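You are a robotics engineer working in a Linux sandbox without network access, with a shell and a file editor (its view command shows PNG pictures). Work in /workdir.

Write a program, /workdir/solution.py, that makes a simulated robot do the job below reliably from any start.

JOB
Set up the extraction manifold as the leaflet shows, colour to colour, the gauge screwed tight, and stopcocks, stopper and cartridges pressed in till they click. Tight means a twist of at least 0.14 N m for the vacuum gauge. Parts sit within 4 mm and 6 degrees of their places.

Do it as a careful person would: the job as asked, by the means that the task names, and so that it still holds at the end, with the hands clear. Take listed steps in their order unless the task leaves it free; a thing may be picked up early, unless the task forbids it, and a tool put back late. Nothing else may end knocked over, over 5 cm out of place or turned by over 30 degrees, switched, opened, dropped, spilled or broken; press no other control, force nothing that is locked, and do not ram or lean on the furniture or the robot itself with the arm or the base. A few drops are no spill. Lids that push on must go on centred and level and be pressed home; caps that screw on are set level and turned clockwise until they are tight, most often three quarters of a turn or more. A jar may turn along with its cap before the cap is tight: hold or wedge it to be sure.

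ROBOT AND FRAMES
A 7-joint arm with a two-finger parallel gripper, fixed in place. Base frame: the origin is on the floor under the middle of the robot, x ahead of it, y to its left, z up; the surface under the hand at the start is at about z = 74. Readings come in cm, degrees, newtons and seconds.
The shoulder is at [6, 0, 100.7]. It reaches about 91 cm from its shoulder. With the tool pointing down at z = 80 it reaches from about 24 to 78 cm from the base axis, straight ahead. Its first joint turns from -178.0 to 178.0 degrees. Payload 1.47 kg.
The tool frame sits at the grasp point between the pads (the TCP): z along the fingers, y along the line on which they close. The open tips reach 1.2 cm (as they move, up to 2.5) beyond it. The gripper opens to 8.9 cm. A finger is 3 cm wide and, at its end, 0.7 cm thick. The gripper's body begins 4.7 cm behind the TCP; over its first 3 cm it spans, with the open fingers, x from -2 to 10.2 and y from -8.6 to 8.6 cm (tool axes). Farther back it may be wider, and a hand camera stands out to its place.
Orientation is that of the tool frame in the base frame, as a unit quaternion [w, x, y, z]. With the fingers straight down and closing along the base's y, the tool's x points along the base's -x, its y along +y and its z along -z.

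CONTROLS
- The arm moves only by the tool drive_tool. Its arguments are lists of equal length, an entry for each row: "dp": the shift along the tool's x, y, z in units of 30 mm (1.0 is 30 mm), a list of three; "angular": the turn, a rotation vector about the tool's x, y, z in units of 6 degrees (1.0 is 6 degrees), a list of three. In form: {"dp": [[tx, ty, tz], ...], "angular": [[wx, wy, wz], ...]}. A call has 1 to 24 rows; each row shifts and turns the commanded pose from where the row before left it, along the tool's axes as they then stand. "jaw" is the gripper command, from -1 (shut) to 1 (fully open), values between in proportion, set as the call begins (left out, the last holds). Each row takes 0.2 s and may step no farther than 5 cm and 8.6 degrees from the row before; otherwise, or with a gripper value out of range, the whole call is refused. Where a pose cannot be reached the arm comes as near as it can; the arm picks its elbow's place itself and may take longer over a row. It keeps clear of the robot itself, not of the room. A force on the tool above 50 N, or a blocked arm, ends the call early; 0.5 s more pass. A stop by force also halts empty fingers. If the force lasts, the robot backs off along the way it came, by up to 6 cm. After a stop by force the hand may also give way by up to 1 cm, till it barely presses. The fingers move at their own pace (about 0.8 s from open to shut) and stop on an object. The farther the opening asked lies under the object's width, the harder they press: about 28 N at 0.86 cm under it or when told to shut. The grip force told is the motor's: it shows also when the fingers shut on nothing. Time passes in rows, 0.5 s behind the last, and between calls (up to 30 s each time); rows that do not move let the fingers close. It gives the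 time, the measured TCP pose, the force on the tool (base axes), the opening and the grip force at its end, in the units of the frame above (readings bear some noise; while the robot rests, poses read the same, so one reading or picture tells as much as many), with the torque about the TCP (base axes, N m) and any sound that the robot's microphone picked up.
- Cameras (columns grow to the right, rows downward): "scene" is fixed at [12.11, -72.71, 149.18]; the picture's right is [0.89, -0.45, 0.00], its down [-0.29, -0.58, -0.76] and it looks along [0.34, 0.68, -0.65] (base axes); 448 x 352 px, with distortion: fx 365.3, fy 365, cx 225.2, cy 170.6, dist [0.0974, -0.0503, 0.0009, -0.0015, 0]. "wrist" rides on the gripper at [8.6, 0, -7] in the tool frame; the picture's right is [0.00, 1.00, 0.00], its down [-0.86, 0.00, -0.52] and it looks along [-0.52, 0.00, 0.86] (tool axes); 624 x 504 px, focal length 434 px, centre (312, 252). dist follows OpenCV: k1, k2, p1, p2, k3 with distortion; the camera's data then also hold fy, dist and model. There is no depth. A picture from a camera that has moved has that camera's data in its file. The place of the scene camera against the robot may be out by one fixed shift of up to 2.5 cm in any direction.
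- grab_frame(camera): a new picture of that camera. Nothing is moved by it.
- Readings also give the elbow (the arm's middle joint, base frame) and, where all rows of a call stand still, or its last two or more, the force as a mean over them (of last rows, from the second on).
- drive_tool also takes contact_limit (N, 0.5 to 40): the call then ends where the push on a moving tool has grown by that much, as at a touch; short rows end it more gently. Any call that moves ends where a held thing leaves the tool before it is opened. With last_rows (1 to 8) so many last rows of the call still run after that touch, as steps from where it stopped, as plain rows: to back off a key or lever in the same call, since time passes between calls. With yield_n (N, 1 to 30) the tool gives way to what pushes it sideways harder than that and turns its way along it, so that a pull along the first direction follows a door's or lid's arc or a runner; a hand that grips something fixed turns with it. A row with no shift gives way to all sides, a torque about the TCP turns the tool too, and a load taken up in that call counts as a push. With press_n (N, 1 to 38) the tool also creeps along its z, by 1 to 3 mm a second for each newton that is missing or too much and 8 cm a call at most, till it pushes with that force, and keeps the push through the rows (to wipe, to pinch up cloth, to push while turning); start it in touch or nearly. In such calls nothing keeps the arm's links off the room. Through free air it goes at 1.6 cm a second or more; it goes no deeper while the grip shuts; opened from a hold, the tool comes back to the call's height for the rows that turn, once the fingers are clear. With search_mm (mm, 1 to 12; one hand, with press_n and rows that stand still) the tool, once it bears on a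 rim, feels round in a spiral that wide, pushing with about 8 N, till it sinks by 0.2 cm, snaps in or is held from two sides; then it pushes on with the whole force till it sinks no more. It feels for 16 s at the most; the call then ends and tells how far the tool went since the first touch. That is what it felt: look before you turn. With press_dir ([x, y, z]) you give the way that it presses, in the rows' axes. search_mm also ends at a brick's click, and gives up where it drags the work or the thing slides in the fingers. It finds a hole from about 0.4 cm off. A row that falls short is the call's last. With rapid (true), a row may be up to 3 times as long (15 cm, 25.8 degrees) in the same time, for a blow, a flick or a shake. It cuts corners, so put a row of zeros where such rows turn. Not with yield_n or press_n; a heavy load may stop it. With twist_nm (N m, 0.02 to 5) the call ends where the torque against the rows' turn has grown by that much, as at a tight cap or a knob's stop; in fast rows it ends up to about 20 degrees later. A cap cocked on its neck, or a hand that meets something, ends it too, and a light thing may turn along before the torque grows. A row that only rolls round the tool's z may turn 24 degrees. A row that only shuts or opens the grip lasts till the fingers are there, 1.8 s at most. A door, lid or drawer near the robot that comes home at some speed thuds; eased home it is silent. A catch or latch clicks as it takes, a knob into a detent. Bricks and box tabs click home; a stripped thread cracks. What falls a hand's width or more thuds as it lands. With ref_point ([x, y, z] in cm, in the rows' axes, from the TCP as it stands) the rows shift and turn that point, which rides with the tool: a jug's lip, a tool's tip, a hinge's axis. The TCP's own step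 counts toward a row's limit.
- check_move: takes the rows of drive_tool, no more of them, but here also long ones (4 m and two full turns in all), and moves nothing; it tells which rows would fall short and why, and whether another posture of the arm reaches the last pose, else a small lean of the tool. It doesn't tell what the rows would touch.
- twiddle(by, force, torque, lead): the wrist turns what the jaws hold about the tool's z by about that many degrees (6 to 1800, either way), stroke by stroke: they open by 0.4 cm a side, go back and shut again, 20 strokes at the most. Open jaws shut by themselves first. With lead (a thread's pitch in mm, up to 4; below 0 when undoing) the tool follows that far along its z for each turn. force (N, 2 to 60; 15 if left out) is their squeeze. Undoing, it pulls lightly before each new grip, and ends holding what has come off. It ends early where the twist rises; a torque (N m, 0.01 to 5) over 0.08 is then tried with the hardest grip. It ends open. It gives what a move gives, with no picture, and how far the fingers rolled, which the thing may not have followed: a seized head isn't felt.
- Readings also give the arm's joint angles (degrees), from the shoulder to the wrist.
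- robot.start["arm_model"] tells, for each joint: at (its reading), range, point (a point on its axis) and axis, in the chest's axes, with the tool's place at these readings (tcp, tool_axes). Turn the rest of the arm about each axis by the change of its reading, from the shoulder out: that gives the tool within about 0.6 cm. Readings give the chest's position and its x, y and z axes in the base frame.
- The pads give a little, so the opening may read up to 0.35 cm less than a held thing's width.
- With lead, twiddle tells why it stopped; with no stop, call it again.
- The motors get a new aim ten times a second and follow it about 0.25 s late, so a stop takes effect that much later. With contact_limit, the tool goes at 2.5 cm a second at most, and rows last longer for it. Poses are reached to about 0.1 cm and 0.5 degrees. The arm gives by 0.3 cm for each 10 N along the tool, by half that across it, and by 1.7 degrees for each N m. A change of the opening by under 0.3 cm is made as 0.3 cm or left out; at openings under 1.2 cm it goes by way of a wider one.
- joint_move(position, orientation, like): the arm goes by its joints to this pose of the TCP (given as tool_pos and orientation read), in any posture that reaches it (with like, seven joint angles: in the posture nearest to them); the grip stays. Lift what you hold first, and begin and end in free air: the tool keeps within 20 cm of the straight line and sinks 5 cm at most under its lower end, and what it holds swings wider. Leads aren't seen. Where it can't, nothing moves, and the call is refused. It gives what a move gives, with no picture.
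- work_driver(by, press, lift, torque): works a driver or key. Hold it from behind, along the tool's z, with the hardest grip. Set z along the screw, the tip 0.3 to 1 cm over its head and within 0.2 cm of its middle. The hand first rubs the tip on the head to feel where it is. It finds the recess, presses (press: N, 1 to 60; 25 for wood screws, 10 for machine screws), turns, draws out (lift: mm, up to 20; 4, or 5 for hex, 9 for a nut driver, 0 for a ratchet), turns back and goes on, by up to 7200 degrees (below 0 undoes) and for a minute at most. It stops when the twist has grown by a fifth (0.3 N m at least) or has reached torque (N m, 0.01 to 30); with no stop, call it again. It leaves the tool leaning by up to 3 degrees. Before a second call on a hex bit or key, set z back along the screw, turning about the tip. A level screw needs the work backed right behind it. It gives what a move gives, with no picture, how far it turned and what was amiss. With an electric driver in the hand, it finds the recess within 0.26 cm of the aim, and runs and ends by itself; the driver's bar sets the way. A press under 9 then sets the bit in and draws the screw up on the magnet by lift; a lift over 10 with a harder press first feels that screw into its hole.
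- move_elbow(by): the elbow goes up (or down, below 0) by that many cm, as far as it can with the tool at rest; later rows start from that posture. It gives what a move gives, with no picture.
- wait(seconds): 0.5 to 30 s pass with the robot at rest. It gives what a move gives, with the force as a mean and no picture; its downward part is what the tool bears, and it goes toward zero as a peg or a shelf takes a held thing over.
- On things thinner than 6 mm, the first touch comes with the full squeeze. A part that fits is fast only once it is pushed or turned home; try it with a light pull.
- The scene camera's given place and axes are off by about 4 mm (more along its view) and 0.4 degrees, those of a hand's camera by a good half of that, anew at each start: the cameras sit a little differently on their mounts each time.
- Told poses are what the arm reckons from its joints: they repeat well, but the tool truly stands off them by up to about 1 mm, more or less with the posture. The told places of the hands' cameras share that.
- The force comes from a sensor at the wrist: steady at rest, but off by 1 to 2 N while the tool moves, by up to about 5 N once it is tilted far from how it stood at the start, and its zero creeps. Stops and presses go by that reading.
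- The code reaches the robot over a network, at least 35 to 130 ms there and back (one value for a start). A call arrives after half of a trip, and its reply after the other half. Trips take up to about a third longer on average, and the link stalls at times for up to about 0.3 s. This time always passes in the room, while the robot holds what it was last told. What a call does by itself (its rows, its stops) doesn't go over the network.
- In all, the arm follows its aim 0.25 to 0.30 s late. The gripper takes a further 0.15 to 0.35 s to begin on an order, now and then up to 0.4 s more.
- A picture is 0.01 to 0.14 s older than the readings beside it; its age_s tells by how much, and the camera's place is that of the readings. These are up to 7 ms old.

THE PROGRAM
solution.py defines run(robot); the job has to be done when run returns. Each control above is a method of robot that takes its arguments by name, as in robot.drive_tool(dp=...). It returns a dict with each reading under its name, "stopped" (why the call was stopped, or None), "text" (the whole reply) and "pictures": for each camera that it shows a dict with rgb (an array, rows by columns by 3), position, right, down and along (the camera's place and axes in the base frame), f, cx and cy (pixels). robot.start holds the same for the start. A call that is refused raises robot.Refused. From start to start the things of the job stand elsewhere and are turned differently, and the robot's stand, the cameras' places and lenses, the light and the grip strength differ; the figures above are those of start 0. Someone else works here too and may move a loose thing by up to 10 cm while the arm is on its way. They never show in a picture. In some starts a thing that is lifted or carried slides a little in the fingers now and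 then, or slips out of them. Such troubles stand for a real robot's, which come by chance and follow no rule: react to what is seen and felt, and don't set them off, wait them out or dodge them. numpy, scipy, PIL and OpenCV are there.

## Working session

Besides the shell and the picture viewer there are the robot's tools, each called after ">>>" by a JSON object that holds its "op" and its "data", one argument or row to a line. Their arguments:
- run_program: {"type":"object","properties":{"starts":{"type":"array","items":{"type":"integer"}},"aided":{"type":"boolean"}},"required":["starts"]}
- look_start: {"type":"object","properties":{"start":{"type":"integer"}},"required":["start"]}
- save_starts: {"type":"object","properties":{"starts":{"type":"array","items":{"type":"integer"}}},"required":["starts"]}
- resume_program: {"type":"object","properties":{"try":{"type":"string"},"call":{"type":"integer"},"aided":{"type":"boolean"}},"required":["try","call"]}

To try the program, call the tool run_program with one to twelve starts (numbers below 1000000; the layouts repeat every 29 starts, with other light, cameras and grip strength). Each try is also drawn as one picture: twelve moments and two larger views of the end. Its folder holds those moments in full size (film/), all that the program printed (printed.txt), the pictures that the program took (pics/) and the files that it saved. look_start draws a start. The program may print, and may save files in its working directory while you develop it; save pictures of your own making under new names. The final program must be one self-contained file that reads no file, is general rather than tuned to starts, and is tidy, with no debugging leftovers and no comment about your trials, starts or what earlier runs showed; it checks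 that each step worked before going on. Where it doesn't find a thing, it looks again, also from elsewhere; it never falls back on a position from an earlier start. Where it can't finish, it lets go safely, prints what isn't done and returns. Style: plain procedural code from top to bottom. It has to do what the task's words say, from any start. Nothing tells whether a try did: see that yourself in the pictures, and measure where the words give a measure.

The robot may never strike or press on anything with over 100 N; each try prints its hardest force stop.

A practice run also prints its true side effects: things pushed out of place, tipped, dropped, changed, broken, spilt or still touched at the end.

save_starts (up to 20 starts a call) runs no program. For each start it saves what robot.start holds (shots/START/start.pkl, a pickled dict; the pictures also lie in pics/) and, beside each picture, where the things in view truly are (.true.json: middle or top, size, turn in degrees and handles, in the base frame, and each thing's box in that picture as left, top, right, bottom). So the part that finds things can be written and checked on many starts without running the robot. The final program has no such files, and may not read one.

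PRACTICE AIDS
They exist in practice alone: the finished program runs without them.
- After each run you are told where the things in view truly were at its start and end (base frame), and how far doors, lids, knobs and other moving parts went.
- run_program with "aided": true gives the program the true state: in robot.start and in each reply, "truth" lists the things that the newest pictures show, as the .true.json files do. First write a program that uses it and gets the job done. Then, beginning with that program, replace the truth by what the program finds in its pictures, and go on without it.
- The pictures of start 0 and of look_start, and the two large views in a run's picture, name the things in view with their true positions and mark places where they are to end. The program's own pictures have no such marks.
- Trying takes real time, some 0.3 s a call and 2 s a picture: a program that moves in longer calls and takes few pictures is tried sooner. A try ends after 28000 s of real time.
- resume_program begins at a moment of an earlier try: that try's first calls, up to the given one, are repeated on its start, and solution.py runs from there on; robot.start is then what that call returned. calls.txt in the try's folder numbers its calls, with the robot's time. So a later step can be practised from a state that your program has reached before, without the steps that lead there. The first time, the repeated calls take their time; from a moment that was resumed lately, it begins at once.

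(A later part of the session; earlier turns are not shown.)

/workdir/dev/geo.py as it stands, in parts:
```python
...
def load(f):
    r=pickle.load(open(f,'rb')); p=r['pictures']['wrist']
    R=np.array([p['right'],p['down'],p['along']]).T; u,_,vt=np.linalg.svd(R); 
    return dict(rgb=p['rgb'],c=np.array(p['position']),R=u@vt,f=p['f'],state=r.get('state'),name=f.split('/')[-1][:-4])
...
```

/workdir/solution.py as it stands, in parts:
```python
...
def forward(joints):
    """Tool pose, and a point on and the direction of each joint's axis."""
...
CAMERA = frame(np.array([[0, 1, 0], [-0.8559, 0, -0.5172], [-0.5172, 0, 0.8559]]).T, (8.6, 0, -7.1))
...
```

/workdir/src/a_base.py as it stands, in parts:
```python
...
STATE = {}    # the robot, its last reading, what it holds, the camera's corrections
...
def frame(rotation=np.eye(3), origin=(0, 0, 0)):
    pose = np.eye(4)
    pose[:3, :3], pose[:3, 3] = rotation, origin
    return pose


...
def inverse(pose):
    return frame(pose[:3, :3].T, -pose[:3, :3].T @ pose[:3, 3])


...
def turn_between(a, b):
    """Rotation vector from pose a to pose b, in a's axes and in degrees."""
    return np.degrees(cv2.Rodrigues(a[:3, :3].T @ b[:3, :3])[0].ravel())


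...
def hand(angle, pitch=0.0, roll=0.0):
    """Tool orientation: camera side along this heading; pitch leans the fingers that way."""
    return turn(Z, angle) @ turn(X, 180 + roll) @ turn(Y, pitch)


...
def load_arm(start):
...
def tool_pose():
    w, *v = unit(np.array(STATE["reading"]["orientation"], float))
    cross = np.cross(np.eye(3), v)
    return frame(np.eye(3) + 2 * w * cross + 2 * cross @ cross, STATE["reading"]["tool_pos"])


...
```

>>> {"op": "run_program", "data": {
  "starts": [0,1,2,3,4,5,6,7,8,9,10,11],
  "aided": true
}}

```text
start 0: the program ran to its end; ended at 36 s after 38 calls; force stops 0; side effects: none; picture: runs/012_start0/film.png
truly, at the start (base frame, cm): collection rack middle [51.0, 44.6, 79.6], turned -91.0 degrees; manifold lid middle [71.1, 50.6, 77.3], turned -31.0 degrees; red collection tube middle [39.2, 45.8, 79.5], turned -95.0 degrees; yellow collection tube middle [40.1, 55.9, 79.5], turned -95.0 degrees; green collection tube middle [38.9, 42.4, 79.5], turned -95.0 degrees; blue collection tube middle [39.8, 52.5, 79.5], turned -95.0 degrees; purple collection tube middle [39.5, 49.2, 79.5], turned -95.0 degrees; red stopcock middle [82.5, -18.0, 74.7], turned 9.0 degrees; red extraction cartridge middle [39.9, -37.4, 74.9], turned 130.0 degrees; yellow stopcock middle [36.8, -9.0, 74.5], turned -139.0 degrees; yellow extraction cartridge middle [71.7, 12.3, 74.9], turned -1.0 degrees; green stopcock middle [42.4, -6.8, 74.5], turned -6.0 degrees; green extraction cartridge middle [42.2, 7.0, 74.9], turned -167.0 degrees; blue stopcock middle [65.6, -2.2, 74.5], turned -133.0 degrees; blue extraction cartridge middle [47.9, 15.3, 74.9], turned 104.0 degrees; purple stopcock middle [73.5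, -2.4, 74.5], turned -120.0 degrees
truly, at the end (base frame, cm): collection rack middle [51.0, 44.6, 79.6], turned -91.0 degrees; manifold lid middle [71.1, 50.6, 77.3], turned -31.0 degrees; red collection tube middle [39.2, 45.8, 79.5], turned -95.0 degrees; yellow collection tube middle [40.1, 55.9, 79.5], turned -95.0 degrees; green collection tube middle [38.9, 42.4, 79.5], turned -95.0 degrees; blue collection tube middle [39.8, 52.5, 79.5], turned -95.0 degrees; purple collection tube middle [39.5, 49.2, 79.5], turned -95.0 degrees; red stopcock middle [82.5, -18.0, 74.7], turned 9.0 degrees; red extraction cartridge middle [39.9, -37.4, 74.9], turned 130.0 degrees; yellow stopcock middle [36.8, -9.0, 74.5], turned -139.0 degrees; green stopcock middle [42.4, -6.8, 74.5], turned -6.0 degrees; green extraction cartridge middle [42.2, 7.0, 74.9], turned -167.0 degrees; blue extraction cartridge middle [47.9, 15.3, 74.9], turned 104.0 degrees; purple extraction cartridge middle [51.0, -0.5, 74.9], turned 107.0 degrees; blanking stopper middle [35.4, 0.1, 74.6], turned 152.0 degrees; vacuum gauge middle [37.8, -28.9, 76.3], turned -46.0 degrees
refused -23.0 40 it found no way there; nothing moved
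refused -46.0 40 it found no way there; nothing moved
[ 8.67 -0.   -7.03] 35.5

start 1: the program ran to its end; ended at 32 s after 38 calls; force stops 0; side effects: none; picture: runs/012_start1/film.png
truly, at the start (base frame, cm): collection rack middle [40.6, 31.4, 79.6], turned -93.0 degrees; manifold lid middle [55.9, 32.6, 77.3], turned -107.0 degrees; red collection tube middle [31.7, 27.2, 79.5], turned -88.0 degrees; yellow collection tube middle [31.4, 37.4, 79.5], turned -88.0 degrees; green collection tube middle [31.8, 23.8, 79.5], turned -88.0 degrees; blue collection tube middle [31.5, 34.0, 79.5], turned -88.0 degrees; purple collection tube middle [31.6, 30.6, 79.5], turned -88.0 degrees; red stopcock middle [59.2, 4.2, 74.7], turned -143.0 degrees; red extraction cartridge middle [62.4, -24.3, 74.9], turned 90.0 degrees; yellow stopcock middle [39.6, -3.9, 74.5], turned 2.0 degrees; yellow extraction cartridge middle [71.9, -30.3, 74.9], turned -123.0 degrees; green stopcock middle [33.1, -45.7, 74.5], turned 45.0 degrees; green extraction cartridge middle [23.0, -37.9, 74.8], turned -73.0 degrees; blue stopcock middle [55.5, -8.0, 74.5], turned 15.0 degrees; blue extraction cartridge middle [60.5, -15.9, 74.9], turned -34.0 degrees; purple stopcock middle [26.9, -6.0, 74.5], turned 79.0 degrees
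truly, at the end (base frame, cm): collection rack middle [40.6, 31.4, 79.6], turned -93.0 degrees; manifold lid middle [55.9, 32.6, 77.3], turned -107.0 degrees; yellow collection tube middle [31.4, 37.4, 79.5], turned -88.0 degrees; red stopcock middle [59.2, 4.2, 74.7], turned -143.0 degrees; red extraction cartridge middle [62.4, -24.3, 74.9], turned 90.0 degrees; yellow extraction cartridge middle [71.9, -30.3, 74.9], turned -123.0 degrees; green stopcock middle [33.1, -45.7, 74.5], turned 45.0 degrees; green extraction cartridge middle [23.0, -37.9, 74.8], turned -73.0 degrees; blue extraction cartridge middle [60.5, -15.9, 74.9], turned -34.0 degrees; purple stopcock middle [26.9, -6.0, 74.5], turned 79.0 degrees; purple extraction cartridge middle [50.0, -21.7, 74.9], turned -172.0 degrees; blanking stopper middle [47.8, -47.0, 74.6], turned 3.0 degrees; vacuum gauge middle [27.4, -23.4, 76.1], turned -1.0 degrees; stopcock stand middle [41.0, -33.5, 74.8], turned -90.0 degrees; cartridge stand middle [52.5, -33.5, 75.7], turned -90.0 degrees; gauge stand middle [30.5, -30.0, 74.9], turned -90.0 degrees
refused -23.0 40 it found no way there; nothing moved
refused -46.0 40 it found no way there; nothing moved
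[ 8.69  0.03 -7.  ] 31.7

start 2: the program ran to its end; ended at 28 s after 30 calls; force stops 0; side effects: none; picture: runs/012_start2/film.png
truly, at the start (base frame, cm): collection rack middle [2.6, 72.6, 79.6], turned -22.0 degrees; manifold lid middle [25.5, 72.2, 77.3], turned -44.0 degrees; red collection tube middle [-2.8, 59.8, 79.5], turned -45.0 degrees; yellow collection tube middle [-9.9, 67.1, 79.5], turned -45.0 degrees; green collection tube middle [-0.4, 57.4, 79.5], turned -45.0 degrees; blue collection tube middle [-7.6, 64.6, 79.5], turned -45.0 degrees; purple collection tube middle [-5.2, 62.2, 79.5], turned -45.0 degrees; red stopcock middle [19.4, 40.0, 74.7], turned -124.0 degrees; red extraction cartridge middle [38.5, 59.5, 74.9], turned 52.0 degrees; yellow stopcock middle [46.1, 52.2, 74.5], turned 97.0 degrees; yellow extraction cartridge middle [43.4, 12.3, 74.9], turned -11.0 degrees; green stopcock middle [36.8, 29.4, 74.5], turned 43.0 degrees; green extraction cartridge middle [67.1, 26.7, 74.9], turned 121.0 degrees; blue stopcock middle [54.7, 16.1, 74.7], turned -83.0 degrees; blue extraction cartridge middle [62.1, 40.5, 74.9], turned -2.0 degrees; purple stopcock middle [14.5, 53.8, 74.5], turned 85.0 degrees
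truly, at the end (base frame, cm): collection rack middle [2.6, 72.6, 79.6], turned -22.0 degrees; manifold lid middle [25.5, 72.2, 77.3], turned -44.0 degrees; red collection tube middle [-2.8, 59.8, 79.5], turned -45.0 degrees; yellow collection tube middle [-9.9, 67.1, 79.5], turned -45.0 degrees; green collection tube middle [-0.4, 57.4, 79.5], turned -45.0 degrees; blue collection tube middle [-7.6, 64.6, 79.5], turned -45.0 degrees; purple collection tube middle [-5.2, 62.2, 79.5], turned -45.0 degrees; red stopcock middle [19.4, 40.0, 74.7], turned -124.0 degrees; red extraction cartridge middle [38.5, 59.5, 74.9], turned 52.0 degrees; yellow stopcock middle [46.1, 52.2, 74.5], turned 97.0 degrees; yellow extraction cartridge middle [43.4, 12.3, 74.9], turned -11.0 degrees; green stopcock middle [36.8, 29.4, 74.5], turned 43.0 degrees; green extraction cartridge middle [67.1, 26.7, 74.9], turned 121.0 degrees; blue stopcock middle [54.7, 16.1, 74.7], turned -83.0 degrees; blue extraction cartridge middle [62.1, 40.5, 74.9], turned -2.0 degrees; purple stopcock middle [14.5, 53.8, 74.5], turned 85.0 degrees
[ 8.66  0.08 -7.07] 27.9

start 3: the program ran to its end; ended at 30 s after 38 calls; force stops 0; side effects: none; picture: runs/012_start3/film.png
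truly, at the start (base frame, cm): collection rack middle [45.0, 39.4, 79.6], turned -92.0 degrees; manifold lid middle [60.3, 39.6, 77.3], turned -86.0 degrees; red collection tube middle [36.0, 32.9, 79.5], turned -85.0 degrees; yellow collection tube middle [35.2, 43.1, 79.5], turned -85.0 degrees; green collection tube middle [36.3, 29.5, 79.5], turned -85.0 degrees; blue collection tube middle [35.5, 39.7, 79.5], turned -85.0 degrees; purple collection tube middle [35.8, 36.3, 79.5], turned -85.0 degrees; red stopcock middle [64.9, 2.2, 74.7], turned 158.0 degrees; red extraction cartridge middle [70.1, -19.9, 74.9], turned -39.0 degrees; yellow stopcock middle [46.4, -13.7, 74.5], turned 76.0 degrees; yellow extraction cartridge middle [32.7, -40.5, 74.9], turned -47.0 degrees; green stopcock middle [41.7, -23.9, 74.5], turned -16.0 degrees; green extraction cartridge middle [37.4, -16.6, 74.9], turned -128.0 degrees; blue stopcock middle [35.7, 5.8, 74.5], turned -160.0 degrees; blue extraction cartridge middle [62.6, -5.7, 74.9], turned 11.0 degrees; purple stopcock middle [61.4, -14.0, 74.5], turned -13.0 degrees
truly, at the end (base frame, cm): collection rack middle [45.0, 39.4, 79.6], turned -92.0 degrees; manifold lid middle [60.3, 39.6, 77.3], turned -86.0 degrees; red collection tube middle [36.0, 32.9, 79.5], turned -85.0 degrees; yellow collection tube middle [35.2, 43.1, 79.5], turned -85.0 degrees; green collection tube middle [36.3, 29.5, 79.5], turned -85.0 degrees; blue collection tube middle [35.5, 39.7, 79.5], turned -85.0 degrees; purple collection tube middle [35.8, 36.3, 79.5], turned -85.0 degrees; red stopcock middle [64.9, 2.2, 74.7], turned 158.0 degrees; red extraction cartridge middle [70.1, -19.9, 74.9], turned -39.0 degrees; yellow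 stopcock middle [46.4, -13.7, 74.5], turned 76.0 degrees; yellow extraction cartridge middle [32.7, -40.5, 74.9], turned -47.0 degrees; green stopcock middle [41.7, -23.9, 74.5], turned -16.0 degrees; green extraction cartridge middle [37.4, -16.6, 74.9], turned -128.0 degrees; blue stopcock middle [35.7, 5.8, 74.5], turned -160.0 degrees; blue extraction cartridge middle [62.6, -5.7, 74.9], turned 11.0 degrees; purple stopcock middle [61.4, -14.0, 74.5], turned -13.0 degrees
refused -23.0 40 it found no way there; nothing moved
refused -46.0 40 it found no way there; nothing moved
[ 8.53 -0.01 -7.15] 29.6

start 4: the program ran to its end; ended at 34 s after 38 calls; force stops 0; side effects: none; picture: runs/012_start4/film.png
truly, at the start (base frame, cm): collection rack middle [48.6, 59.0, 79.6], turned -101.0 degrees; manifold lid middle [69.5, 47.3, 77.3], turned -22.0 degrees; red collection tube middle [33.1, 39.5, 79.5], turned -83.0 degrees; yellow collection tube middle [31.9, 49.7, 79.5], turned -83.0 degrees; green collection tube middle [33.5, 36.1, 79.5], turned -83.0 degrees; blue collection tube middle [32.3, 46.3, 79.5], turned -83.0 degrees; purple collection tube middle [32.7, 42.9, 79.5], turned -83.0 degrees; red stopcock middle [41.2, -33.0, 74.7], turned 159.0 degrees; red extraction cartridge middle [68.9, -13.4, 74.9], turned -89.0 degrees; yellow stopcock middle [74.5, -20.2, 74.5], turned 150.0 degrees; yellow extraction cartridge middle [52.1, -11.0, 75.5], turned 54.0 degrees; green stopcock middle [68.0, 15.3, 74.5], turned 10.0 degrees; green extraction cartridge middle [36.1, -9.2, 74.9], turned 37.0 degrees; blue stopcock middle [47.0, -40.7, 74.5], turned 168.0 degrees; blue extraction cartridge middle [34.1, -30.8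, 74.9], turned -20.0 degrees; purple extraction cartridge middle [62.6, -8.7, 74.9], turned 137.0 degrees
truly, at the end (base frame, cm): collection rack middle [48.6, 59.0, 79.6], turned -101.0 degrees; manifold lid middle [69.5, 47.3, 77.3], turned -22.0 degrees; red collection tube middle [33.1, 39.5, 79.5], turned -83.0 degrees; yellow collection tube middle [31.9, 49.7, 79.5], turned -83.0 degrees; green collection tube middle [33.5, 36.1, 79.5], turned -83.0 degrees; blue collection tube middle [32.3, 46.3, 79.5], turned -83.0 degrees; purple collection tube middle [32.7, 42.9, 79.5], turned -83.0 degrees; red stopcock middle [41.2, -33.0, 74.7], turned 159.0 degrees; red extraction cartridge middle [68.9, -13.4, 74.9], turned -89.0 degrees; yellow stopcock middle [74.5, -20.2, 74.5], turned 150.0 degrees; yellow extraction cartridge middle [52.1, -11.0, 75.5], turned 54.0 degrees; green stopcock middle [68.0, 15.3, 74.5], turned 10.0 degrees; green extraction cartridge middle [36.1, -9.2, 74.9], turned 37.0 degrees; blue stopcock middle [47.0, -40.7, 74.5], turned 168.0 degrees; blue extraction cartridge middle [34.1, -30.8, 74.9], turned -20.0 degrees; purple stopcock middle [62.5, -43.0, 74.5], turned 63.0 degrees
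refused -23.0 40 it found no way there; nothing moved
refused -46.0 40 it found no way there; nothing moved
[ 8.59  0.05 -7.14] 33.8

start 5: the program ran to its end; ended at 31 s after 34 calls; force stops 0; side effects: none; picture: runs/012_start5/film.png
truly, at the start (base frame, cm): collection rack middle [54.6, 55.8, 79.6], turned -89.0 degrees; manifold lid middle [75.0, 52.3, 77.3], turned 169.0 degrees; red collection tube middle [35.2, 35.8, 79.5], turned -80.0 degrees; yellow collection tube middle [33.4, 45.8, 79.5], turned -80.0 degrees; green collection tube middle [35.8, 32.4, 79.5], turned -80.0 degrees; blue collection tube middle [34.0, 42.5, 79.5], turned -80.0 degrees; purple collection tube middle [34.6, 39.1, 79.5], turned -80.0 degrees; red stopcock middle [40.1, 6.3, 74.7], turned -44.0 degrees; red extraction cartridge middle [65.6, -7.7, 74.9], turned 6.0 degrees; yellow stopcock middle [33.3, -21.4, 74.5], turned -33.0 degrees; yellow extraction cartridge middle [44.8, -27.3, 75.4], turned -63.0 degrees; green stopcock middle [67.8, 19.5, 74.5], turned -41.0 degrees; green extraction cartridge middle [65.3, -16.6, 74.9], turned -108.0 degrees; blue stopcock middle [42.2, -0.4, 74.5], turned -109.0 degrees; blue extraction cartridge middle [60.7, 3.4, 74.9], turned 10.0 degrees; purple stopcock middle [38.5, -20.0, 74.5], turned -50.0 degrees
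truly, at the end (base frame, cm): collection rack middle [54.6, 55.8, 79.6], turned -89.0 degrees; manifold lid middle [75.0, 52.3, 77.3], turned 169.0 degrees; red collection tube middle [35.2, 35.8, 79.5], turned -80.0 degrees; yellow collection tube middle [33.4, 45.8, 79.5], turned -80.0 degrees; green collection tube middle [35.8, 32.4, 79.5], turned -80.0 degrees; blue collection tube middle [34.0, 42.5, 79.5], turned -80.0 degrees; purple collection tube middle [34.6, 39.1, 79.5], turned -80.0 degrees; red stopcock middle [40.1, 6.3, 74.7], turned -44.0 degrees; red extraction cartridge middle [65.6, -7.7, 74.9], turned 6.0 degrees; yellow stopcock middle [33.3, -21.4, 74.5], turned -33.0 degrees; yellow extraction cartridge middle [44.8, -27.3, 75.4], turned -63.0 degrees; green stopcock middle [67.8, 19.5, 74.5], turned -41.0 degrees; green extraction cartridge middle [65.3, -16.6, 74.9], turned -108.0 degrees; blue stopcock middle [42.2, -0.4, 74.5], turned -109.0 degrees; blue extraction cartridge middle [60.7, 3.4, 74.9], turned 10.0 degrees; purple stopcock middle [38.5, -20.0, 74.5], turned -50.0 degrees
refused -23.0 40 it found no way there; nothing moved
[ 8.57  0.1  -7.15] 30.5

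start 6: the program ran to its end; ended at 27 s after 30 calls; force stops 0; side effects: none; picture: runs/012_start6/film.png
truly, at the start (base frame, cm): collection rack middle [6.1, 67.3, 79.6], turned -31.0 degrees; manifold lid middle [15.9, 81.9, 77.3], turned 126.0 degrees; red collection tube middle [0.5, 55.3, 79.5], turned -49.0 degrees; yellow collection tube middle [-6.2, 63.0, 79.5], turned -49.0 degrees; green collection tube middle [2.7, 52.7, 79.5], turned -49.0 degrees; blue collection tube middle [-4.0, 60.4, 79.5], turned -49.0 degrees; purple collection tube middle [-1.7, 57.9, 79.5], turned -49.0 degrees; red stopcock middle [82.9, 30.9, 74.7], turned -23.0 degrees; red extraction cartridge middle [69.2, 15.3, 74.9], turned 100.0 degrees; yellow stopcock middle [35.2, 28.0, 74.5], turned -24.0 degrees; yellow extraction cartridge middle [60.8, 18.6, 74.9], turned 115.0 degrees; green stopcock middle [21.1, 30.9, 74.5], turned 48.0 degrees; green extraction cartridge middle [52.5, 42.6, 74.9], turned 71.0 degrees; blue stopcock middle [43.1, 29.8, 74.7], turned -159.0 degrees; blue extraction cartridge middle [26.2, 38.9, 74.9], turned 73.0 degrees; purple stopcock middle [60.5, 39.3, 74.5], turned 161.0 degrees
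truly, at the end (base frame, cm): collection rack middle [6.1, 67.3, 79.6], turned -31.0 degrees; manifold lid middle [15.9, 81.9, 77.3], turned 126.0 degrees; red collection tube middle [0.5, 55.3, 79.5], turned -49.0 degrees; yellow collection tube middle [-6.2, 63.0, 79.5], turned -49.0 degrees; green collection tube middle [2.7, 52.7, 79.5], turned -49.0 degrees; blue collection tube middle [-4.0, 60.4, 79.5], turned -49.0 degrees; purple collection tube middle [-1.7, 57.9, 79.5], turned -49.0 degrees; red stopcock middle [82.9, 30.9, 74.7], turned -23.0 degrees; red extraction cartridge middle [69.2, 15.3, 74.9], turned 100.0 degrees; yellow stopcock middle [35.2, 28.0, 74.5], turned -24.0 degrees; yellow extraction cartridge middle [60.8, 18.6, 74.9], turned 115.0 degrees; green stopcock middle [21.1, 30.9, 74.5], turned 48.0 degrees; green extraction cartridge middle [52.5, 42.6, 74.9], turned 71.0 degrees; blue stopcock middle [43.1, 29.8, 74.7], turned -159.0 degrees; blue extraction cartridge middle [26.2, 38.9, 74.9], turned 73.0 degrees; purple stopcock middle [60.5, 39.3, 74.5], turned 161.0 degrees
[ 8.58  0.04 -7.19] 27.0

start 7: the program ran to its end; ended at 29 s after 34 calls; force stops 0; side effects: none; picture: runs/012_start7/film.png
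truly, at the start (base frame, cm): collection rack middle [40.6, 21.9, 79.6], turned -86.0 degrees; manifold lid middle [65.9, 49.7, 77.3], turned -76.0 degrees; red collection tube middle [42.8, 44.1, 79.5], turned -64.0 degrees; yellow collection tube middle [38.4, 53.3, 79.5], turned -64.0 degrees; green collection tube middle [44.3, 41.0, 79.5], turned -64.0 degrees; blue collection tube middle [39.8, 50.2, 79.5], turned -64.0 degrees; purple collection tube middle [41.3, 47.1, 79.5], turned -64.0 degrees; red stopcock middle [66.5, 18.6, 74.7], turned -67.0 degrees; red extraction cartridge middle [74.3, -16.9, 74.9], turned 177.0 degrees; yellow stopcock middle [52.0, -20.3, 74.7], turned -131.0 degrees; yellow extraction cartridge middle [39.7, -7.0, 74.9], turned -15.0 degrees; green stopcock middle [72.3, -24.9, 74.5], turned -15.0 degrees; green extraction cartridge middle [64.8, -8.6, 74.9], turned -35.0 degrees; blue stopcock middle [43.8, -39.6, 74.5], turned -74.0 degrees; blue extraction cartridge middle [34.4, -2.4, 74.9], turned -179.0 degrees; purple stopcock middle [31.2, 6.2, 74.5], turned -105.0 degrees
truly, at the end (base frame, cm): collection rack middle [40.6, 21.9, 79.6], turned -86.0 degrees; manifold lid middle [65.9, 49.7, 77.3], turned -76.0 degrees; red collection tube middle [42.8, 44.1, 79.5], turned -64.0 degrees; yellow collection tube middle [38.4, 53.3, 79.5], turned -64.0 degrees; green collection tube middle [44.3, 41.0, 79.5], turned -64.0 degrees; blue collection tube middle [39.8, 50.2, 79.5], turned -64.0 degrees; purple collection tube middle [41.3, 47.1, 79.5], turned -64.0 degrees; red stopcock middle [66.5, 18.6, 74.7], turned -67.0 degrees; red extraction cartridge middle [74.3, -16.9, 74.9], turned 177.0 degrees; yellow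 stopcock middle [52.0, -20.3, 74.7], turned -131.0 degrees; yellow extraction cartridge middle [39.7, -7.0, 74.9], turned -15.0 degrees; green stopcock middle [72.3, -24.9, 74.5], turned -15.0 degrees; green extraction cartridge middle [64.8, -8.6, 74.9], turned -35.0 degrees; blue stopcock middle [43.8, -39.6, 74.5], turned -74.0 degrees; blue extraction cartridge middle [34.4, -2.4, 74.9], turned -179.0 degrees; purple stopcock middle [31.2, 6.2, 74.5], turned -105.0 degrees
refused -23.0 40 it found no way there; nothing moved
[ 8.64  0.06 -7.04] 29.1

start 8: the program ran to its end; ended at 25 s after 30 calls; force stops 0; side effects: none; picture: runs/012_start8/film.png
truly, at the start (base frame, cm): collection rack middle [7.7, 72.0, 79.6], turned -45.0 degrees; manifold lid middle [26.4, 81.0, 77.3], turned 44.0 degrees; red collection tube middle [3.6, 62.6, 79.5], turned -46.0 degrees; yellow collection tube middle [-3.5, 69.9, 79.5], turned -46.0 degrees; green collection tube middle [6.0, 60.1, 79.5], turned -46.0 degrees; blue collection tube middle [-1.1, 67.5, 79.5], turned -46.0 degrees; purple collection tube middle [1.3, 65.0, 79.5], turned -46.0 degrees; red stopcock middle [35.4, 28.1, 74.7], turned 10.0 degrees; red extraction cartridge middle [36.6, 16.7, 74.7], turned -38.0 degrees; yellow stopcock middle [56.0, 46.7, 74.7], turned -38.0 degrees; yellow extraction cartridge middle [80.5, 25.8, 74.9], turned -149.0 degrees; green stopcock middle [68.8, 42.1, 74.5], turned 128.0 degrees; green extraction cartridge middle [45.7, 33.3, 74.9], turned 40.0 degrees; blue stopcock middle [49.5, 8.5, 74.7], turned -78.0 degrees; blue extraction cartridge middle [76.4, 48.3, 74.9], turned 152.0 degrees; purple stopcock middle [21.5, 38.8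, 74.5], turned -7.0 degrees
truly, at the end (base frame, cm): collection rack middle [7.7, 72.0, 79.6], turned -45.0 degrees; manifold lid middle [26.4, 81.0, 77.3], turned 44.0 degrees; red collection tube middle [3.6, 62.6, 79.5], turned -46.0 degrees; yellow collection tube middle [-3.5, 69.9, 79.5], turned -46.0 degrees; green collection tube middle [6.0, 60.1, 79.5], turned -46.0 degrees; blue collection tube middle [-1.1, 67.5, 79.5], turned -46.0 degrees; purple collection tube middle [1.3, 65.0, 79.5], turned -46.0 degrees; red stopcock middle [35.4, 28.1, 74.7], turned 10.0 degrees; red extraction cartridge middle [36.6, 16.7, 74.7], turned -38.0 degrees; yellow stopcock middle [56.0, 46.7, 74.7], turned -38.0 degrees; yellow extraction cartridge middle [80.5, 25.8, 74.9], turned -149.0 degrees; green stopcock middle [68.8, 42.1, 74.5], turned 128.0 degrees; blue stopcock middle [49.5, 8.5, 74.7], turned -78.0 degrees; blue extraction cartridge middle [76.4, 48.3, 74.9], turned 152.0 degrees; purple extraction cartridge middle [49.8, 51.6, 74.9], turned 20.0 degrees; blanking stopper middle [42.0, 23.8, 74.6], turned -75.0 degrees
[ 8.71  0.02 -6.99] 24.8

start 9: the program ran to its end; ended at 29 s after 38 calls; force stops 0; side effects: none; picture: runs/012_start9/film.png
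truly, at the start (base frame, cm): collection rack middle [47.1, 37.6, 79.6], turned -93.0 degrees; manifold lid middle [61.7, 39.9, 77.3], turned -89.0 degrees; red collection tube middle [35.4, 30.5, 79.5], turned -90.0 degrees; yellow collection tube middle [35.3, 40.7, 79.5], turned -90.0 degrees; green collection tube middle [35.4, 27.1, 79.5], turned -90.0 degrees; blue collection tube middle [35.4, 37.3, 79.5], turned -90.0 degrees; purple collection tube middle [35.4, 33.9, 79.5], turned -90.0 degrees; red stopcock middle [30.4, 4.0, 74.7], turned 82.0 degrees; red extraction cartridge middle [51.4, -20.9, 74.9], turned 177.0 degrees; yellow stopcock middle [52.4, -47.6, 74.5], turned 59.0 degrees; yellow extraction cartridge middle [67.6, -20.3, 74.9], turned -94.0 degrees; green stopcock middle [63.2, -7.5, 74.5], turned -115.0 degrees; green extraction cartridge middle [71.4, -41.3, 74.9], turned 117.0 degrees; blue stopcock middle [41.5, -42.5, 74.7], turned -110.0 degrees; blue extraction cartridge middle [50.9, -27.6, 74.9], turned -18.0 degrees; purple stopcock middle [75.6, -32.2, 74.5], turned 121.0 degrees
truly, at the end (base frame, cm): collection rack middle [47.1, 37.6, 79.6], turned -93.0 degrees; manifold lid middle [61.7, 39.9, 77.3], turned -89.0 degrees; red collection tube middle [35.4, 30.5, 79.5], turned -90.0 degrees; yellow collection tube middle [35.3, 40.7, 79.5], turned -90.0 degrees; green collection tube middle [35.4, 27.1, 79.5], turned -90.0 degrees; blue collection tube middle [35.4, 37.3, 79.5], turned -90.0 degrees; purple collection tube middle [35.4, 33.9, 79.5], turned -90.0 degrees; red stopcock middle [30.4, 4.0, 74.7], turned 82.0 degrees; red extraction cartridge middle [51.4, -20.9, 74.9], turned 177.0 degrees; yellow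 stopcock middle [52.4, -47.6, 74.5], turned 59.0 degrees; yellow extraction cartridge middle [67.6, -20.3, 74.9], turned -94.0 degrees; green stopcock middle [63.2, -7.5, 74.5], turned -115.0 degrees; green extraction cartridge middle [71.4, -41.3, 74.9], turned 117.0 degrees; blue stopcock middle [41.5, -42.5, 74.7], turned -110.0 degrees; blue extraction cartridge middle [50.9, -27.6, 74.9], turned -18.0 degrees; purple stopcock middle [75.6, -32.2, 74.5], turned 121.0 degrees
refused -23.0 40 it found no way there; nothing moved
refused -46.0 40 it found no way there; nothing moved
[ 8.58  0.11 -7.15] 29.2

start 10: the program ran to its end; ended at 30 s after 38 calls; force stops 0; side effects: none; picture: runs/012_start10/film.png
truly, at the start (base frame, cm): collection rack middle [49.4, 45.8, 79.6], turned -78.0 degrees; manifold lid middle [65.8, 48.8, 77.3], turned 75.0 degrees; red collection tube middle [35.2, 37.0, 79.5], turned -92.0 degrees; yellow collection tube middle [35.6, 47.2, 79.5], turned -92.0 degrees; green collection tube middle [35.1, 33.6, 79.5], turned -92.0 degrees; blue collection tube middle [35.5, 43.8, 79.5], turned -92.0 degrees; purple collection tube middle [35.3, 40.4, 79.5], turned -92.0 degrees; red stopcock middle [40.6, -37.8, 74.7], turned -27.0 degrees; red extraction cartridge middle [38.5, 1.2, 74.9], turned 100.0 degrees; yellow stopcock middle [40.5, -8.6, 74.5], turned 117.0 degrees; yellow extraction cartridge middle [58.0, -39.1, 74.9], turned -46.0 degrees; green stopcock middle [41.1, 9.5, 74.5], turned 98.0 degrees; green extraction cartridge middle [68.5, 13.9, 74.9], turned 57.0 degrees; blue stopcock middle [48.8, -41.2, 74.5], turned -27.0 degrees; blue extraction cartridge middle [34.0, -11.0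, 74.9], turned -70.0 degrees; purple stopcock middle [51.6, -13.4, 74.5], turned -98.0 degrees
truly, at the end (base frame, cm): collection rack middle [49.4, 45.8, 79.6], turned -78.0 degrees; manifold lid middle [65.8, 48.8, 77.3], turned 75.0 degrees; red collection tube middle [35.2, 37.0, 79.5], turned -92.0 degrees; yellow collection tube middle [35.6, 47.2, 79.5], turned -92.0 degrees; green collection tube middle [35.1, 33.6, 79.5], turned -92.0 degrees; blue collection tube middle [35.5, 43.8, 79.5], turned -92.0 degrees; purple collection tube middle [35.3, 40.4, 79.5], turned -92.0 degrees; red stopcock middle [40.6, -37.8, 74.7], turned -27.0 degrees; red extraction cartridge middle [38.5, 1.2, 74.9], turned 100.0 degrees; yellow stopcock middle [40.5, -8.6, 74.5], turned 117.0 degrees; yellow extraction cartridge middle [58.0, -39.1, 74.9], turned -46.0 degrees; green stopcock middle [41.1, 9.5, 74.5], turned 98.0 degrees; green extraction cartridge middle [68.5, 13.9, 74.9], turned 57.0 degrees; blue stopcock middle [48.8, -41.2, 74.5], turned -27.0 degrees; blue extraction cartridge middle [34.0, -11.0, 74.9], turned -70.0 degrees; purple stopcock middle [51.6, -13.4, 74.5], turned -98.0 degrees
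refused -23.0 40 it found no way there; nothing moved
refused -46.0 40 it found no way there; nothing moved
[ 8.63  0.04 -7.07] 29.5

start 11: the program ran to its end; ended at 29 s after 30 calls; force stops 0; side effects: none; picture: runs/012_start11/film.png
truly, at the start (base frame, cm): collection rack middle [19.7, 39.5, 79.6], turned -31.0 degrees; manifold lid middle [22.6, 81.7, 77.3], turned 27.0 degrees; red collection tube middle [12.3, 59.9, 79.5], turned -48.0 degrees; yellow collection tube middle [5.5, 67.5, 79.5], turned -48.0 degrees; green collection tube middle [14.6, 57.4, 79.5], turned -48.0 degrees; blue collection tube middle [7.7, 65.0, 79.5], turned -48.0 degrees; purple collection tube middle [10.0, 62.4, 79.5], turned -48.0 degrees; red stopcock middle [57.1, 43.1, 74.7], turned 73.0 degrees; red extraction cartridge middle [73.5, 39.9, 74.9], turned -157.0 degrees; yellow stopcock middle [72.6, 9.6, 74.5], turned -106.0 degrees; yellow extraction cartridge middle [70.8, 30.7, 74.9], turned -25.0 degrees; green stopcock middle [52.6, 31.7, 74.5], turned 8.0 degrees; green extraction cartridge middle [29.3, 24.4, 74.9], turned -83.0 degrees; blue stopcock middle [38.0, 13.0, 74.7], turned -122.0 degrees; blue extraction cartridge middle [37.3, 28.7, 74.9], turned -157.0 degrees; purple stopcock middle [40.4, 18.9, 74.5], turned -110.0 degrees
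truly, at the end (base frame, cm): collection rack middle [19.7, 39.5, 79.6], turned -31.0 degrees; manifold lid middle [22.6, 81.7, 77.3], turned 27.0 degrees; red collection tube middle [12.3, 59.9, 79.5], turned -48.0 degrees; yellow collection tube middle [5.5, 67.5, 79.5], turned -48.0 degrees; green collection tube middle [14.6, 57.4, 79.5], turned -48.0 degrees; blue collection tube middle [7.7, 65.0, 79.5], turned -48.0 degrees; purple collection tube middle [10.0, 62.4, 79.5], turned -48.0 degrees; red extraction cartridge middle [73.5, 39.9, 74.9], turned -157.0 degrees; yellow stopcock middle [72.6, 9.6, 74.5], turned -106.0 degrees; yellow extraction cartridge middle [70.8, 30.7, 74.9], turned -25.0 degrees; green extraction cartridge middle [29.3, 24.4, 74.9], turned -83.0 degrees; blue stopcock middle [38.0, 13.0, 74.7], turned -122.0 degrees; blue extraction cartridge middle [37.3, 28.7, 74.9], turned -157.0 degrees; purple stopcock middle [40.4, 18.9, 74.5], turned -110.0 degrees; purple extraction cartridge middle [56.7, -1.3, 74.9], turned -110.0 degrees; blanking stopper middle [44.6, 24.4, 74.6], turned 140.0 degrees
[ 8.69 -0.06 -7.04] 28.9
```

```bash
ls /workdir/runs
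```

```text
002_start1
003_start0
004_start0
005_start0
006_start0
007_start0
008_start0
009_start0
010_start0
011_start0
012_start0
012_start1
012_start10
012_start11
012_start2
012_start3
012_start4
012_start5
012_start6
012_start7
012_start8
012_start9
```

```bash
cd /workdir
cat > /tmp/t.py <<'E'
import pickle,glob
exec(open('solution.py').read())
for s in (0,7):
  st=pickle.load(open(f'shots/{s}/start.pkl','rb')); load_arm(st)
  for f in sorted(glob.glob(f'runs/012_start{s}/s*.pkl')):
    d=pickle.load(open(f,'rb')); STATE['reading']=d['reading']; p=d['picture']; cam=frame(np.array([p['right'],p['down'],p['along']]).T,p['position']); m=inverse(tool_pose())@cam
    print(f[-9:],d['reading']['joint angles'],m[:3,3].round(2),turn_between(CAMERA,m).round(2))
E
python /tmp/t.py; cat runs/012_start0/calls.txt | head -40 | tr '\n' ';'
```

```text
s0_40.pkl [90.5, -45.7, 1.5, 154.3, 1.5, 44.5, -1.1] [ 8.54  0.04 -7.14] [ 0.03 -0.    0.02]
s0_55.pkl [92.2, -11.8, -0.1, 139.1, 0.8, 7.6, -0.7] [ 8.56  0.05 -7.12] [ 0.01 -0.02  0.  ]
s1_40.pkl [67.7, -45.9, 1.2, 154.6, 1.5, 44.0, -1.1] [ 8.58  0.07 -7.1 ] [0.05 0.04 0.03]
s1_55.pkl [68.5, -11.8, 0.6, 138.9, 0.5, 7.8, -0.4] [ 8.6   0.07 -7.1 ] [-0.01  0.14  0.08]
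s2_40.pkl [45.3, -46.0, 0.7, 154.7, 0.8, 43.9, -0.7] [ 8.57  0.09 -7.11] [ 0.13 -0.02  0.  ]
s2_55.pkl [44.7, -11.8, 1.4, 138.9, 1.3, 8.0, -1.1] [ 8.6   0.09 -7.08] [ 0.06  0.   -0.01]
s3_40.pkl [22.4, -45.7, 0.7, 154.3, 0.7, 44.5, -0.6] [ 8.61  0.09 -7.07] [ 0.09 -0.03  0.02]
s3_55.pkl [23.1, -11.8, 0.0, 138.9, 1.0, 8.0, -1.1] [ 8.66  0.09 -7.05] [ 0.06 -0.04 -0.03]
s4_40.pkl [-0.2, -45.9, 0.2, 154.5, 0.1, 44.3, -0.1] [ 8.68  0.08 -7.09] [ 0.1  -0.01  0.11]
s4_55.pkl [-0.4, -11.9, 0.4, 139.1, -0.3, 7.7, 0.1] [ 8.64  0.06 -7.05] [ 0.16  0.04 -0.01]
s5_55.pkl [-21.5, -12.0, -1.5, 139.2, 0.1, 7.5, -0.2] [ 8.67  0.02 -7.01] [ 0.1  -0.02  0.08]
s6_55.pkl [-42.7, -11.9, -3.6, 139.0, -2.5, 8.0, 1.5] [ 8.67 -0.   -7.03] [ 0.13 -0.01  0.07]
s0_40.pkl [90.6, -45.9, 1.2, 154.5, 1.5, 44.2, -1.3] [ 8.51  0.02 -7.13] [ 0.02 -0.03  0.07]
s0_55.pkl [88.9, -11.9, 3.4, 138.9, 2.5, 8.0, -2.2] [ 8.54  0.03 -7.13] [ 0.03 -0.1  -0.04]
s1_40.pkl [66.9, -45.8, 2.0, 154.4, 2.2, 44.4, -1.8] [ 8.54  0.02 -7.14] [-0.06 -0.05  0.03]
s1_55.pkl [71.1, -11.9, -2.3, 139.0, -2.2, 7.9, 1.5] [ 8.54  0.06 -7.17] [0.06 0.   0.03]
s2_40.pkl [45.1, -46.0, 0.9, 154.7, 0.6, 44.1, -0.3] [ 8.55  0.09 -7.17] [ 0.06 -0.05 -0.07]
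s2_55.pkl [43.9, -11.9, 2.2, 139.1, 0.3, 7.7, -0.1] [ 8.57  0.09 -7.13] [-0.04 -0.04  0.02]
s3_40.pkl [22.8, -45.8, 0.3, 154.4, 0.0, 44.4, 0.0] [ 8.59  0.11 -7.1 ] [ 0.01 -0.05 -0.01]
s3_55.pkl [23.3, -11.8, -0.4, 139.0, 0.0, 7.6, -0.1] [ 8.62  0.08 -7.09] [-0.13 -0.03  0.05]
s4_40.pkl [0.0, -45.9, 0.0, 154.5, -0.1, 44.2, 0.1] [ 8.64  0.11 -7.1 ] [-0.04 -0.02  0.04]
s4_55.pkl [0.6, -11.9, -0.5, 139.2, 0.6, 7.5, -0.5] [ 8.61  0.1  -7.07] [-0.   -0.02  0.02]
s5_55.pkl [-23.4, -11.9, 0.4, 139.2, -0.5, 7.5, 0.3] [ 8.64  0.06 -7.04] [0.02 0.   0.07]
1 3.5 s joint_move;2 4.3 s drive_tool;3 4.4 s grab_frame;4 6.0 s joint_move;5 6.9 s drive_tool;6 7.0 s grab_frame;7 8.3 s joint_move;8 9.1 s drive_tool;9 9.2 s grab_frame;10 10.8 s joint_move;11 11.6 s drive_tool;12 11.7 s grab_frame;13 13.0 s joint_move;14 13.9 s drive_tool;15 14.0 s grab_frame;16 15.5 s joint_move;17 16.4 s drive_tool;18 16.5 s grab_frame;19 18.6 s joint_move;20 20.2 s drive_tool;21 20.3 s grab_frame;22 21.9 s joint_move;23 22.7 s drive_tool;24 22.8 s grab_frame;25 24.1 s joint_move;26 25.1 s drive_tool;27 25.2 s grab_frame;28 26.8 s joint_move;29 27.6 s drive_tool;30 27.7 s grab_frame;31 29.8 s joint_move;32 31.4 s drive_tool;33 31.5 s grab_frame;34 33.8 s joint_move;35 35.5 s drive_tool;36 35.6 s grab_frame;
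```

```bash
cd /workdir && cat > /tmp/t.py <<'E'
import pickle,glob
from scipy.optimize import least_squares
exec(open('solution.py').read())
np.set_printoptions(precision=3,suppress=True)
D=[]
for f in sorted(glob.glob('runs/004_start0/*.pkl')+glob.glob('runs/011_start0/*.pkl')+glob.glob('runs/005_start0/*.pkl')):
    d=pickle.load(open(f,'rb'))
    if 'wrist' not in d['pictures'] or not d.get('state'): continue
    STATE['reading']=d['state']; p=d['pictures']['wrist']; cam=frame(np.array([p['right'],p['down'],p['along']]).T,p['position']); D.append((tool_pose(),cam,f,d['state']))
print(len(D),p['right'],p['position'],d['state']['orientation'])
def T6(x): return frame(cv2.Rodrigues(x[3:])[0],x[:3])
def res(x,w):
    o=[]
    for t,c,_,_ in D:
        m=t@CAMERA@T6(x[:6])
        if w: m[:3,3]+=x[6:9]; m[:3,:3]=cv2.Rodrigues(x[9:12])[0]@m[:3,:3]
        o.append(np.r_[c[:3,3]-m[:3,3],turn_between(m,c)*0.3])
    return np.concatenate(o)
for w in (0,1):
    o=least_squares(res,np.zeros(12),args=(w,),loss='soft_l1',f_scale=0.05); r=o.fun.reshape(-1,6); print(o.x[:3],np.degrees(o.x[3:6]),o.x[6:9],np.degrees(o.x[9:]),np.median(abs(r),0),np.percentile(abs(r),90,axis=0))
st=pickle.load(open(f'shots/0/start.pkl','rb')); load_arm(st)
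for (t,c,f,s),e in list(zip(D,r))[::6]: print(f[5:],t[:3,3].round(0),e.round(2),(forward(np.radians(s['joint angles']))[0][:3,3]-t[:3,3]).round(2))
E
python /tmp/t.py
```

```text
90 [-0.939 -0.344 -0.006] [ 55.52 -28.24  85.4 ] [-0.153, 0.792, -0.551, -0.214]
[ 0.025 -0.013 -0.003] [ 0.024 -0.025  0.023] [0. 0. 0.] [0. 0. 0.] [0.062 0.029 0.013 0.012 0.011 0.009] [0.105 0.08  0.042 0.031 0.032 0.022]
[ 0.002 -0.009  0.081] [ 0.013 -0.002  0.004] [ 0.059 -0.068  0.072] [ 0.03  -0.041 -0.039] [0.014 0.008 0.011 0.009 0.009 0.009] [0.029 0.024 0.03  0.023 0.023 0.023]
004_start0/f_0.pkl [ 55. -45.  85.] [ 0.02 -0.02  0.   -0.    0.01 -0.01] [-0.03 -0.05 -0.  ]
004_start0/hold0.pkl [ 57. -18.  95.] [-0.01 -0.   -0.02 -0.01  0.01 -0.01] [-0.02  0.02 -0.05]
004_start0/port12.pkl [57. -7. 91.] [-0.02  0.   -0.03 -0.03 -0.02  0.01] [-0.05  0.01 -0.03]
004_start0/rack18.pkl [46. 45. 96.] [-0.   -0.01  0.01 -0.    0.01 -0.01] [-0.02  0.02  0.02]
004_start0/tubes25.pkl [43. 49. 95.] [-0.01 -0.01  0.    0.01  0.01 -0.01] [-0.03 -0.05 -0.07]
005_start0/g_over.pkl [57.  0. 89.] [-0.01  0.   -0.01  0.01  0.    0.01] [-0.   -0.05  0.01]
005_start0/l_3.pkl [49. 52. 85.] [-0.03 -0.    0.03  0.02  0.    0.01] [ 0.03 -0.08 -0.05]
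005_start0/t_done-2.5.pkl [57. 20. 92.] [ 0.01  0.04 -0.03  0.    0.01 -0.01] [-0.04  0.   -0.06]
005_start0/t_over-2.5.pkl [57. 20. 92.] [ 0.   -0.01 -0.02 -0.    0.01 -0.  ] [-0.06 -0.   -0.03]
011_start0/grn1_in2.pkl [51. 43. 80.] [ 0.02  0.02  0.01 -0.   -0.   -0.01] [0.   0.05 0.02]
011_start0/grn3_in2.pkl [51. 43. 80.] [ 0.02  0.    0.01 -0.03 -0.    0.01] [-0.05  0.03 -0.  ]
011_start0/grn5_in2.pkl [52. 44. 80.] [-0.01 -0.03 -0.01  0.02 -0.02 -0.01] [-0.07  0.03 -0.02]
011_start0/grn_in3.pkl [ 51. -17.  86.] [ 0.03 -0.01 -0.   -0.01 -0.03  0.  ] [-0.01  0.03  0.01]
011_start0/grn_stand.pkl [ 52. -19.  84.] [ 0.01  0.   -0.01 -0.01  0.02  0.02] [-0.    0.01 -0.03]
011_start0/stp0_in2.pkl [52. 43. 80.] [ 0.    0.    0.01 -0.01  0.   -0.02] [-0.06  0.07 -0.  ]
```

```bash
cd /workdir && cat > dev/sv.py <<'E'
import sys,glob,pickle,cv2,numpy as np
ims=[]
sc=float(sys.argv[1]); cols=int(sys.argv[2])
for f in sys.argv[3:]:
    im=pickle.load(open(f,'rb'))['picture']['rgb'][:,:,::-1]; im=cv2.resize(im,None,fx=sc,fy=sc,interpolation=cv2.INTER_AREA if sc<1 else cv2.INTER_CUBIC); cv2.putText(im,f[-22:-4],(4,16),0,0.5,(0,255,255),1); ims.append(im)
while len(ims)%cols: ims.append(ims[0]*0)
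cv2.imwrite('/workdir/v/a.png',np.vstack([np.hstack(ims[i:i+cols]) for i in range(0,len(ims),cols)]))
E
python dev/sv.py 0.75 4 runs/012_start1/s{1,2,3,4}_55.pkl runs/012_start1/s{1,2,3,4}_40.pkl runs/012_start1/s{5,6}_55.pkl runs/012_start8/s{1,2}_55.pkl
```

```text
(no output)
```

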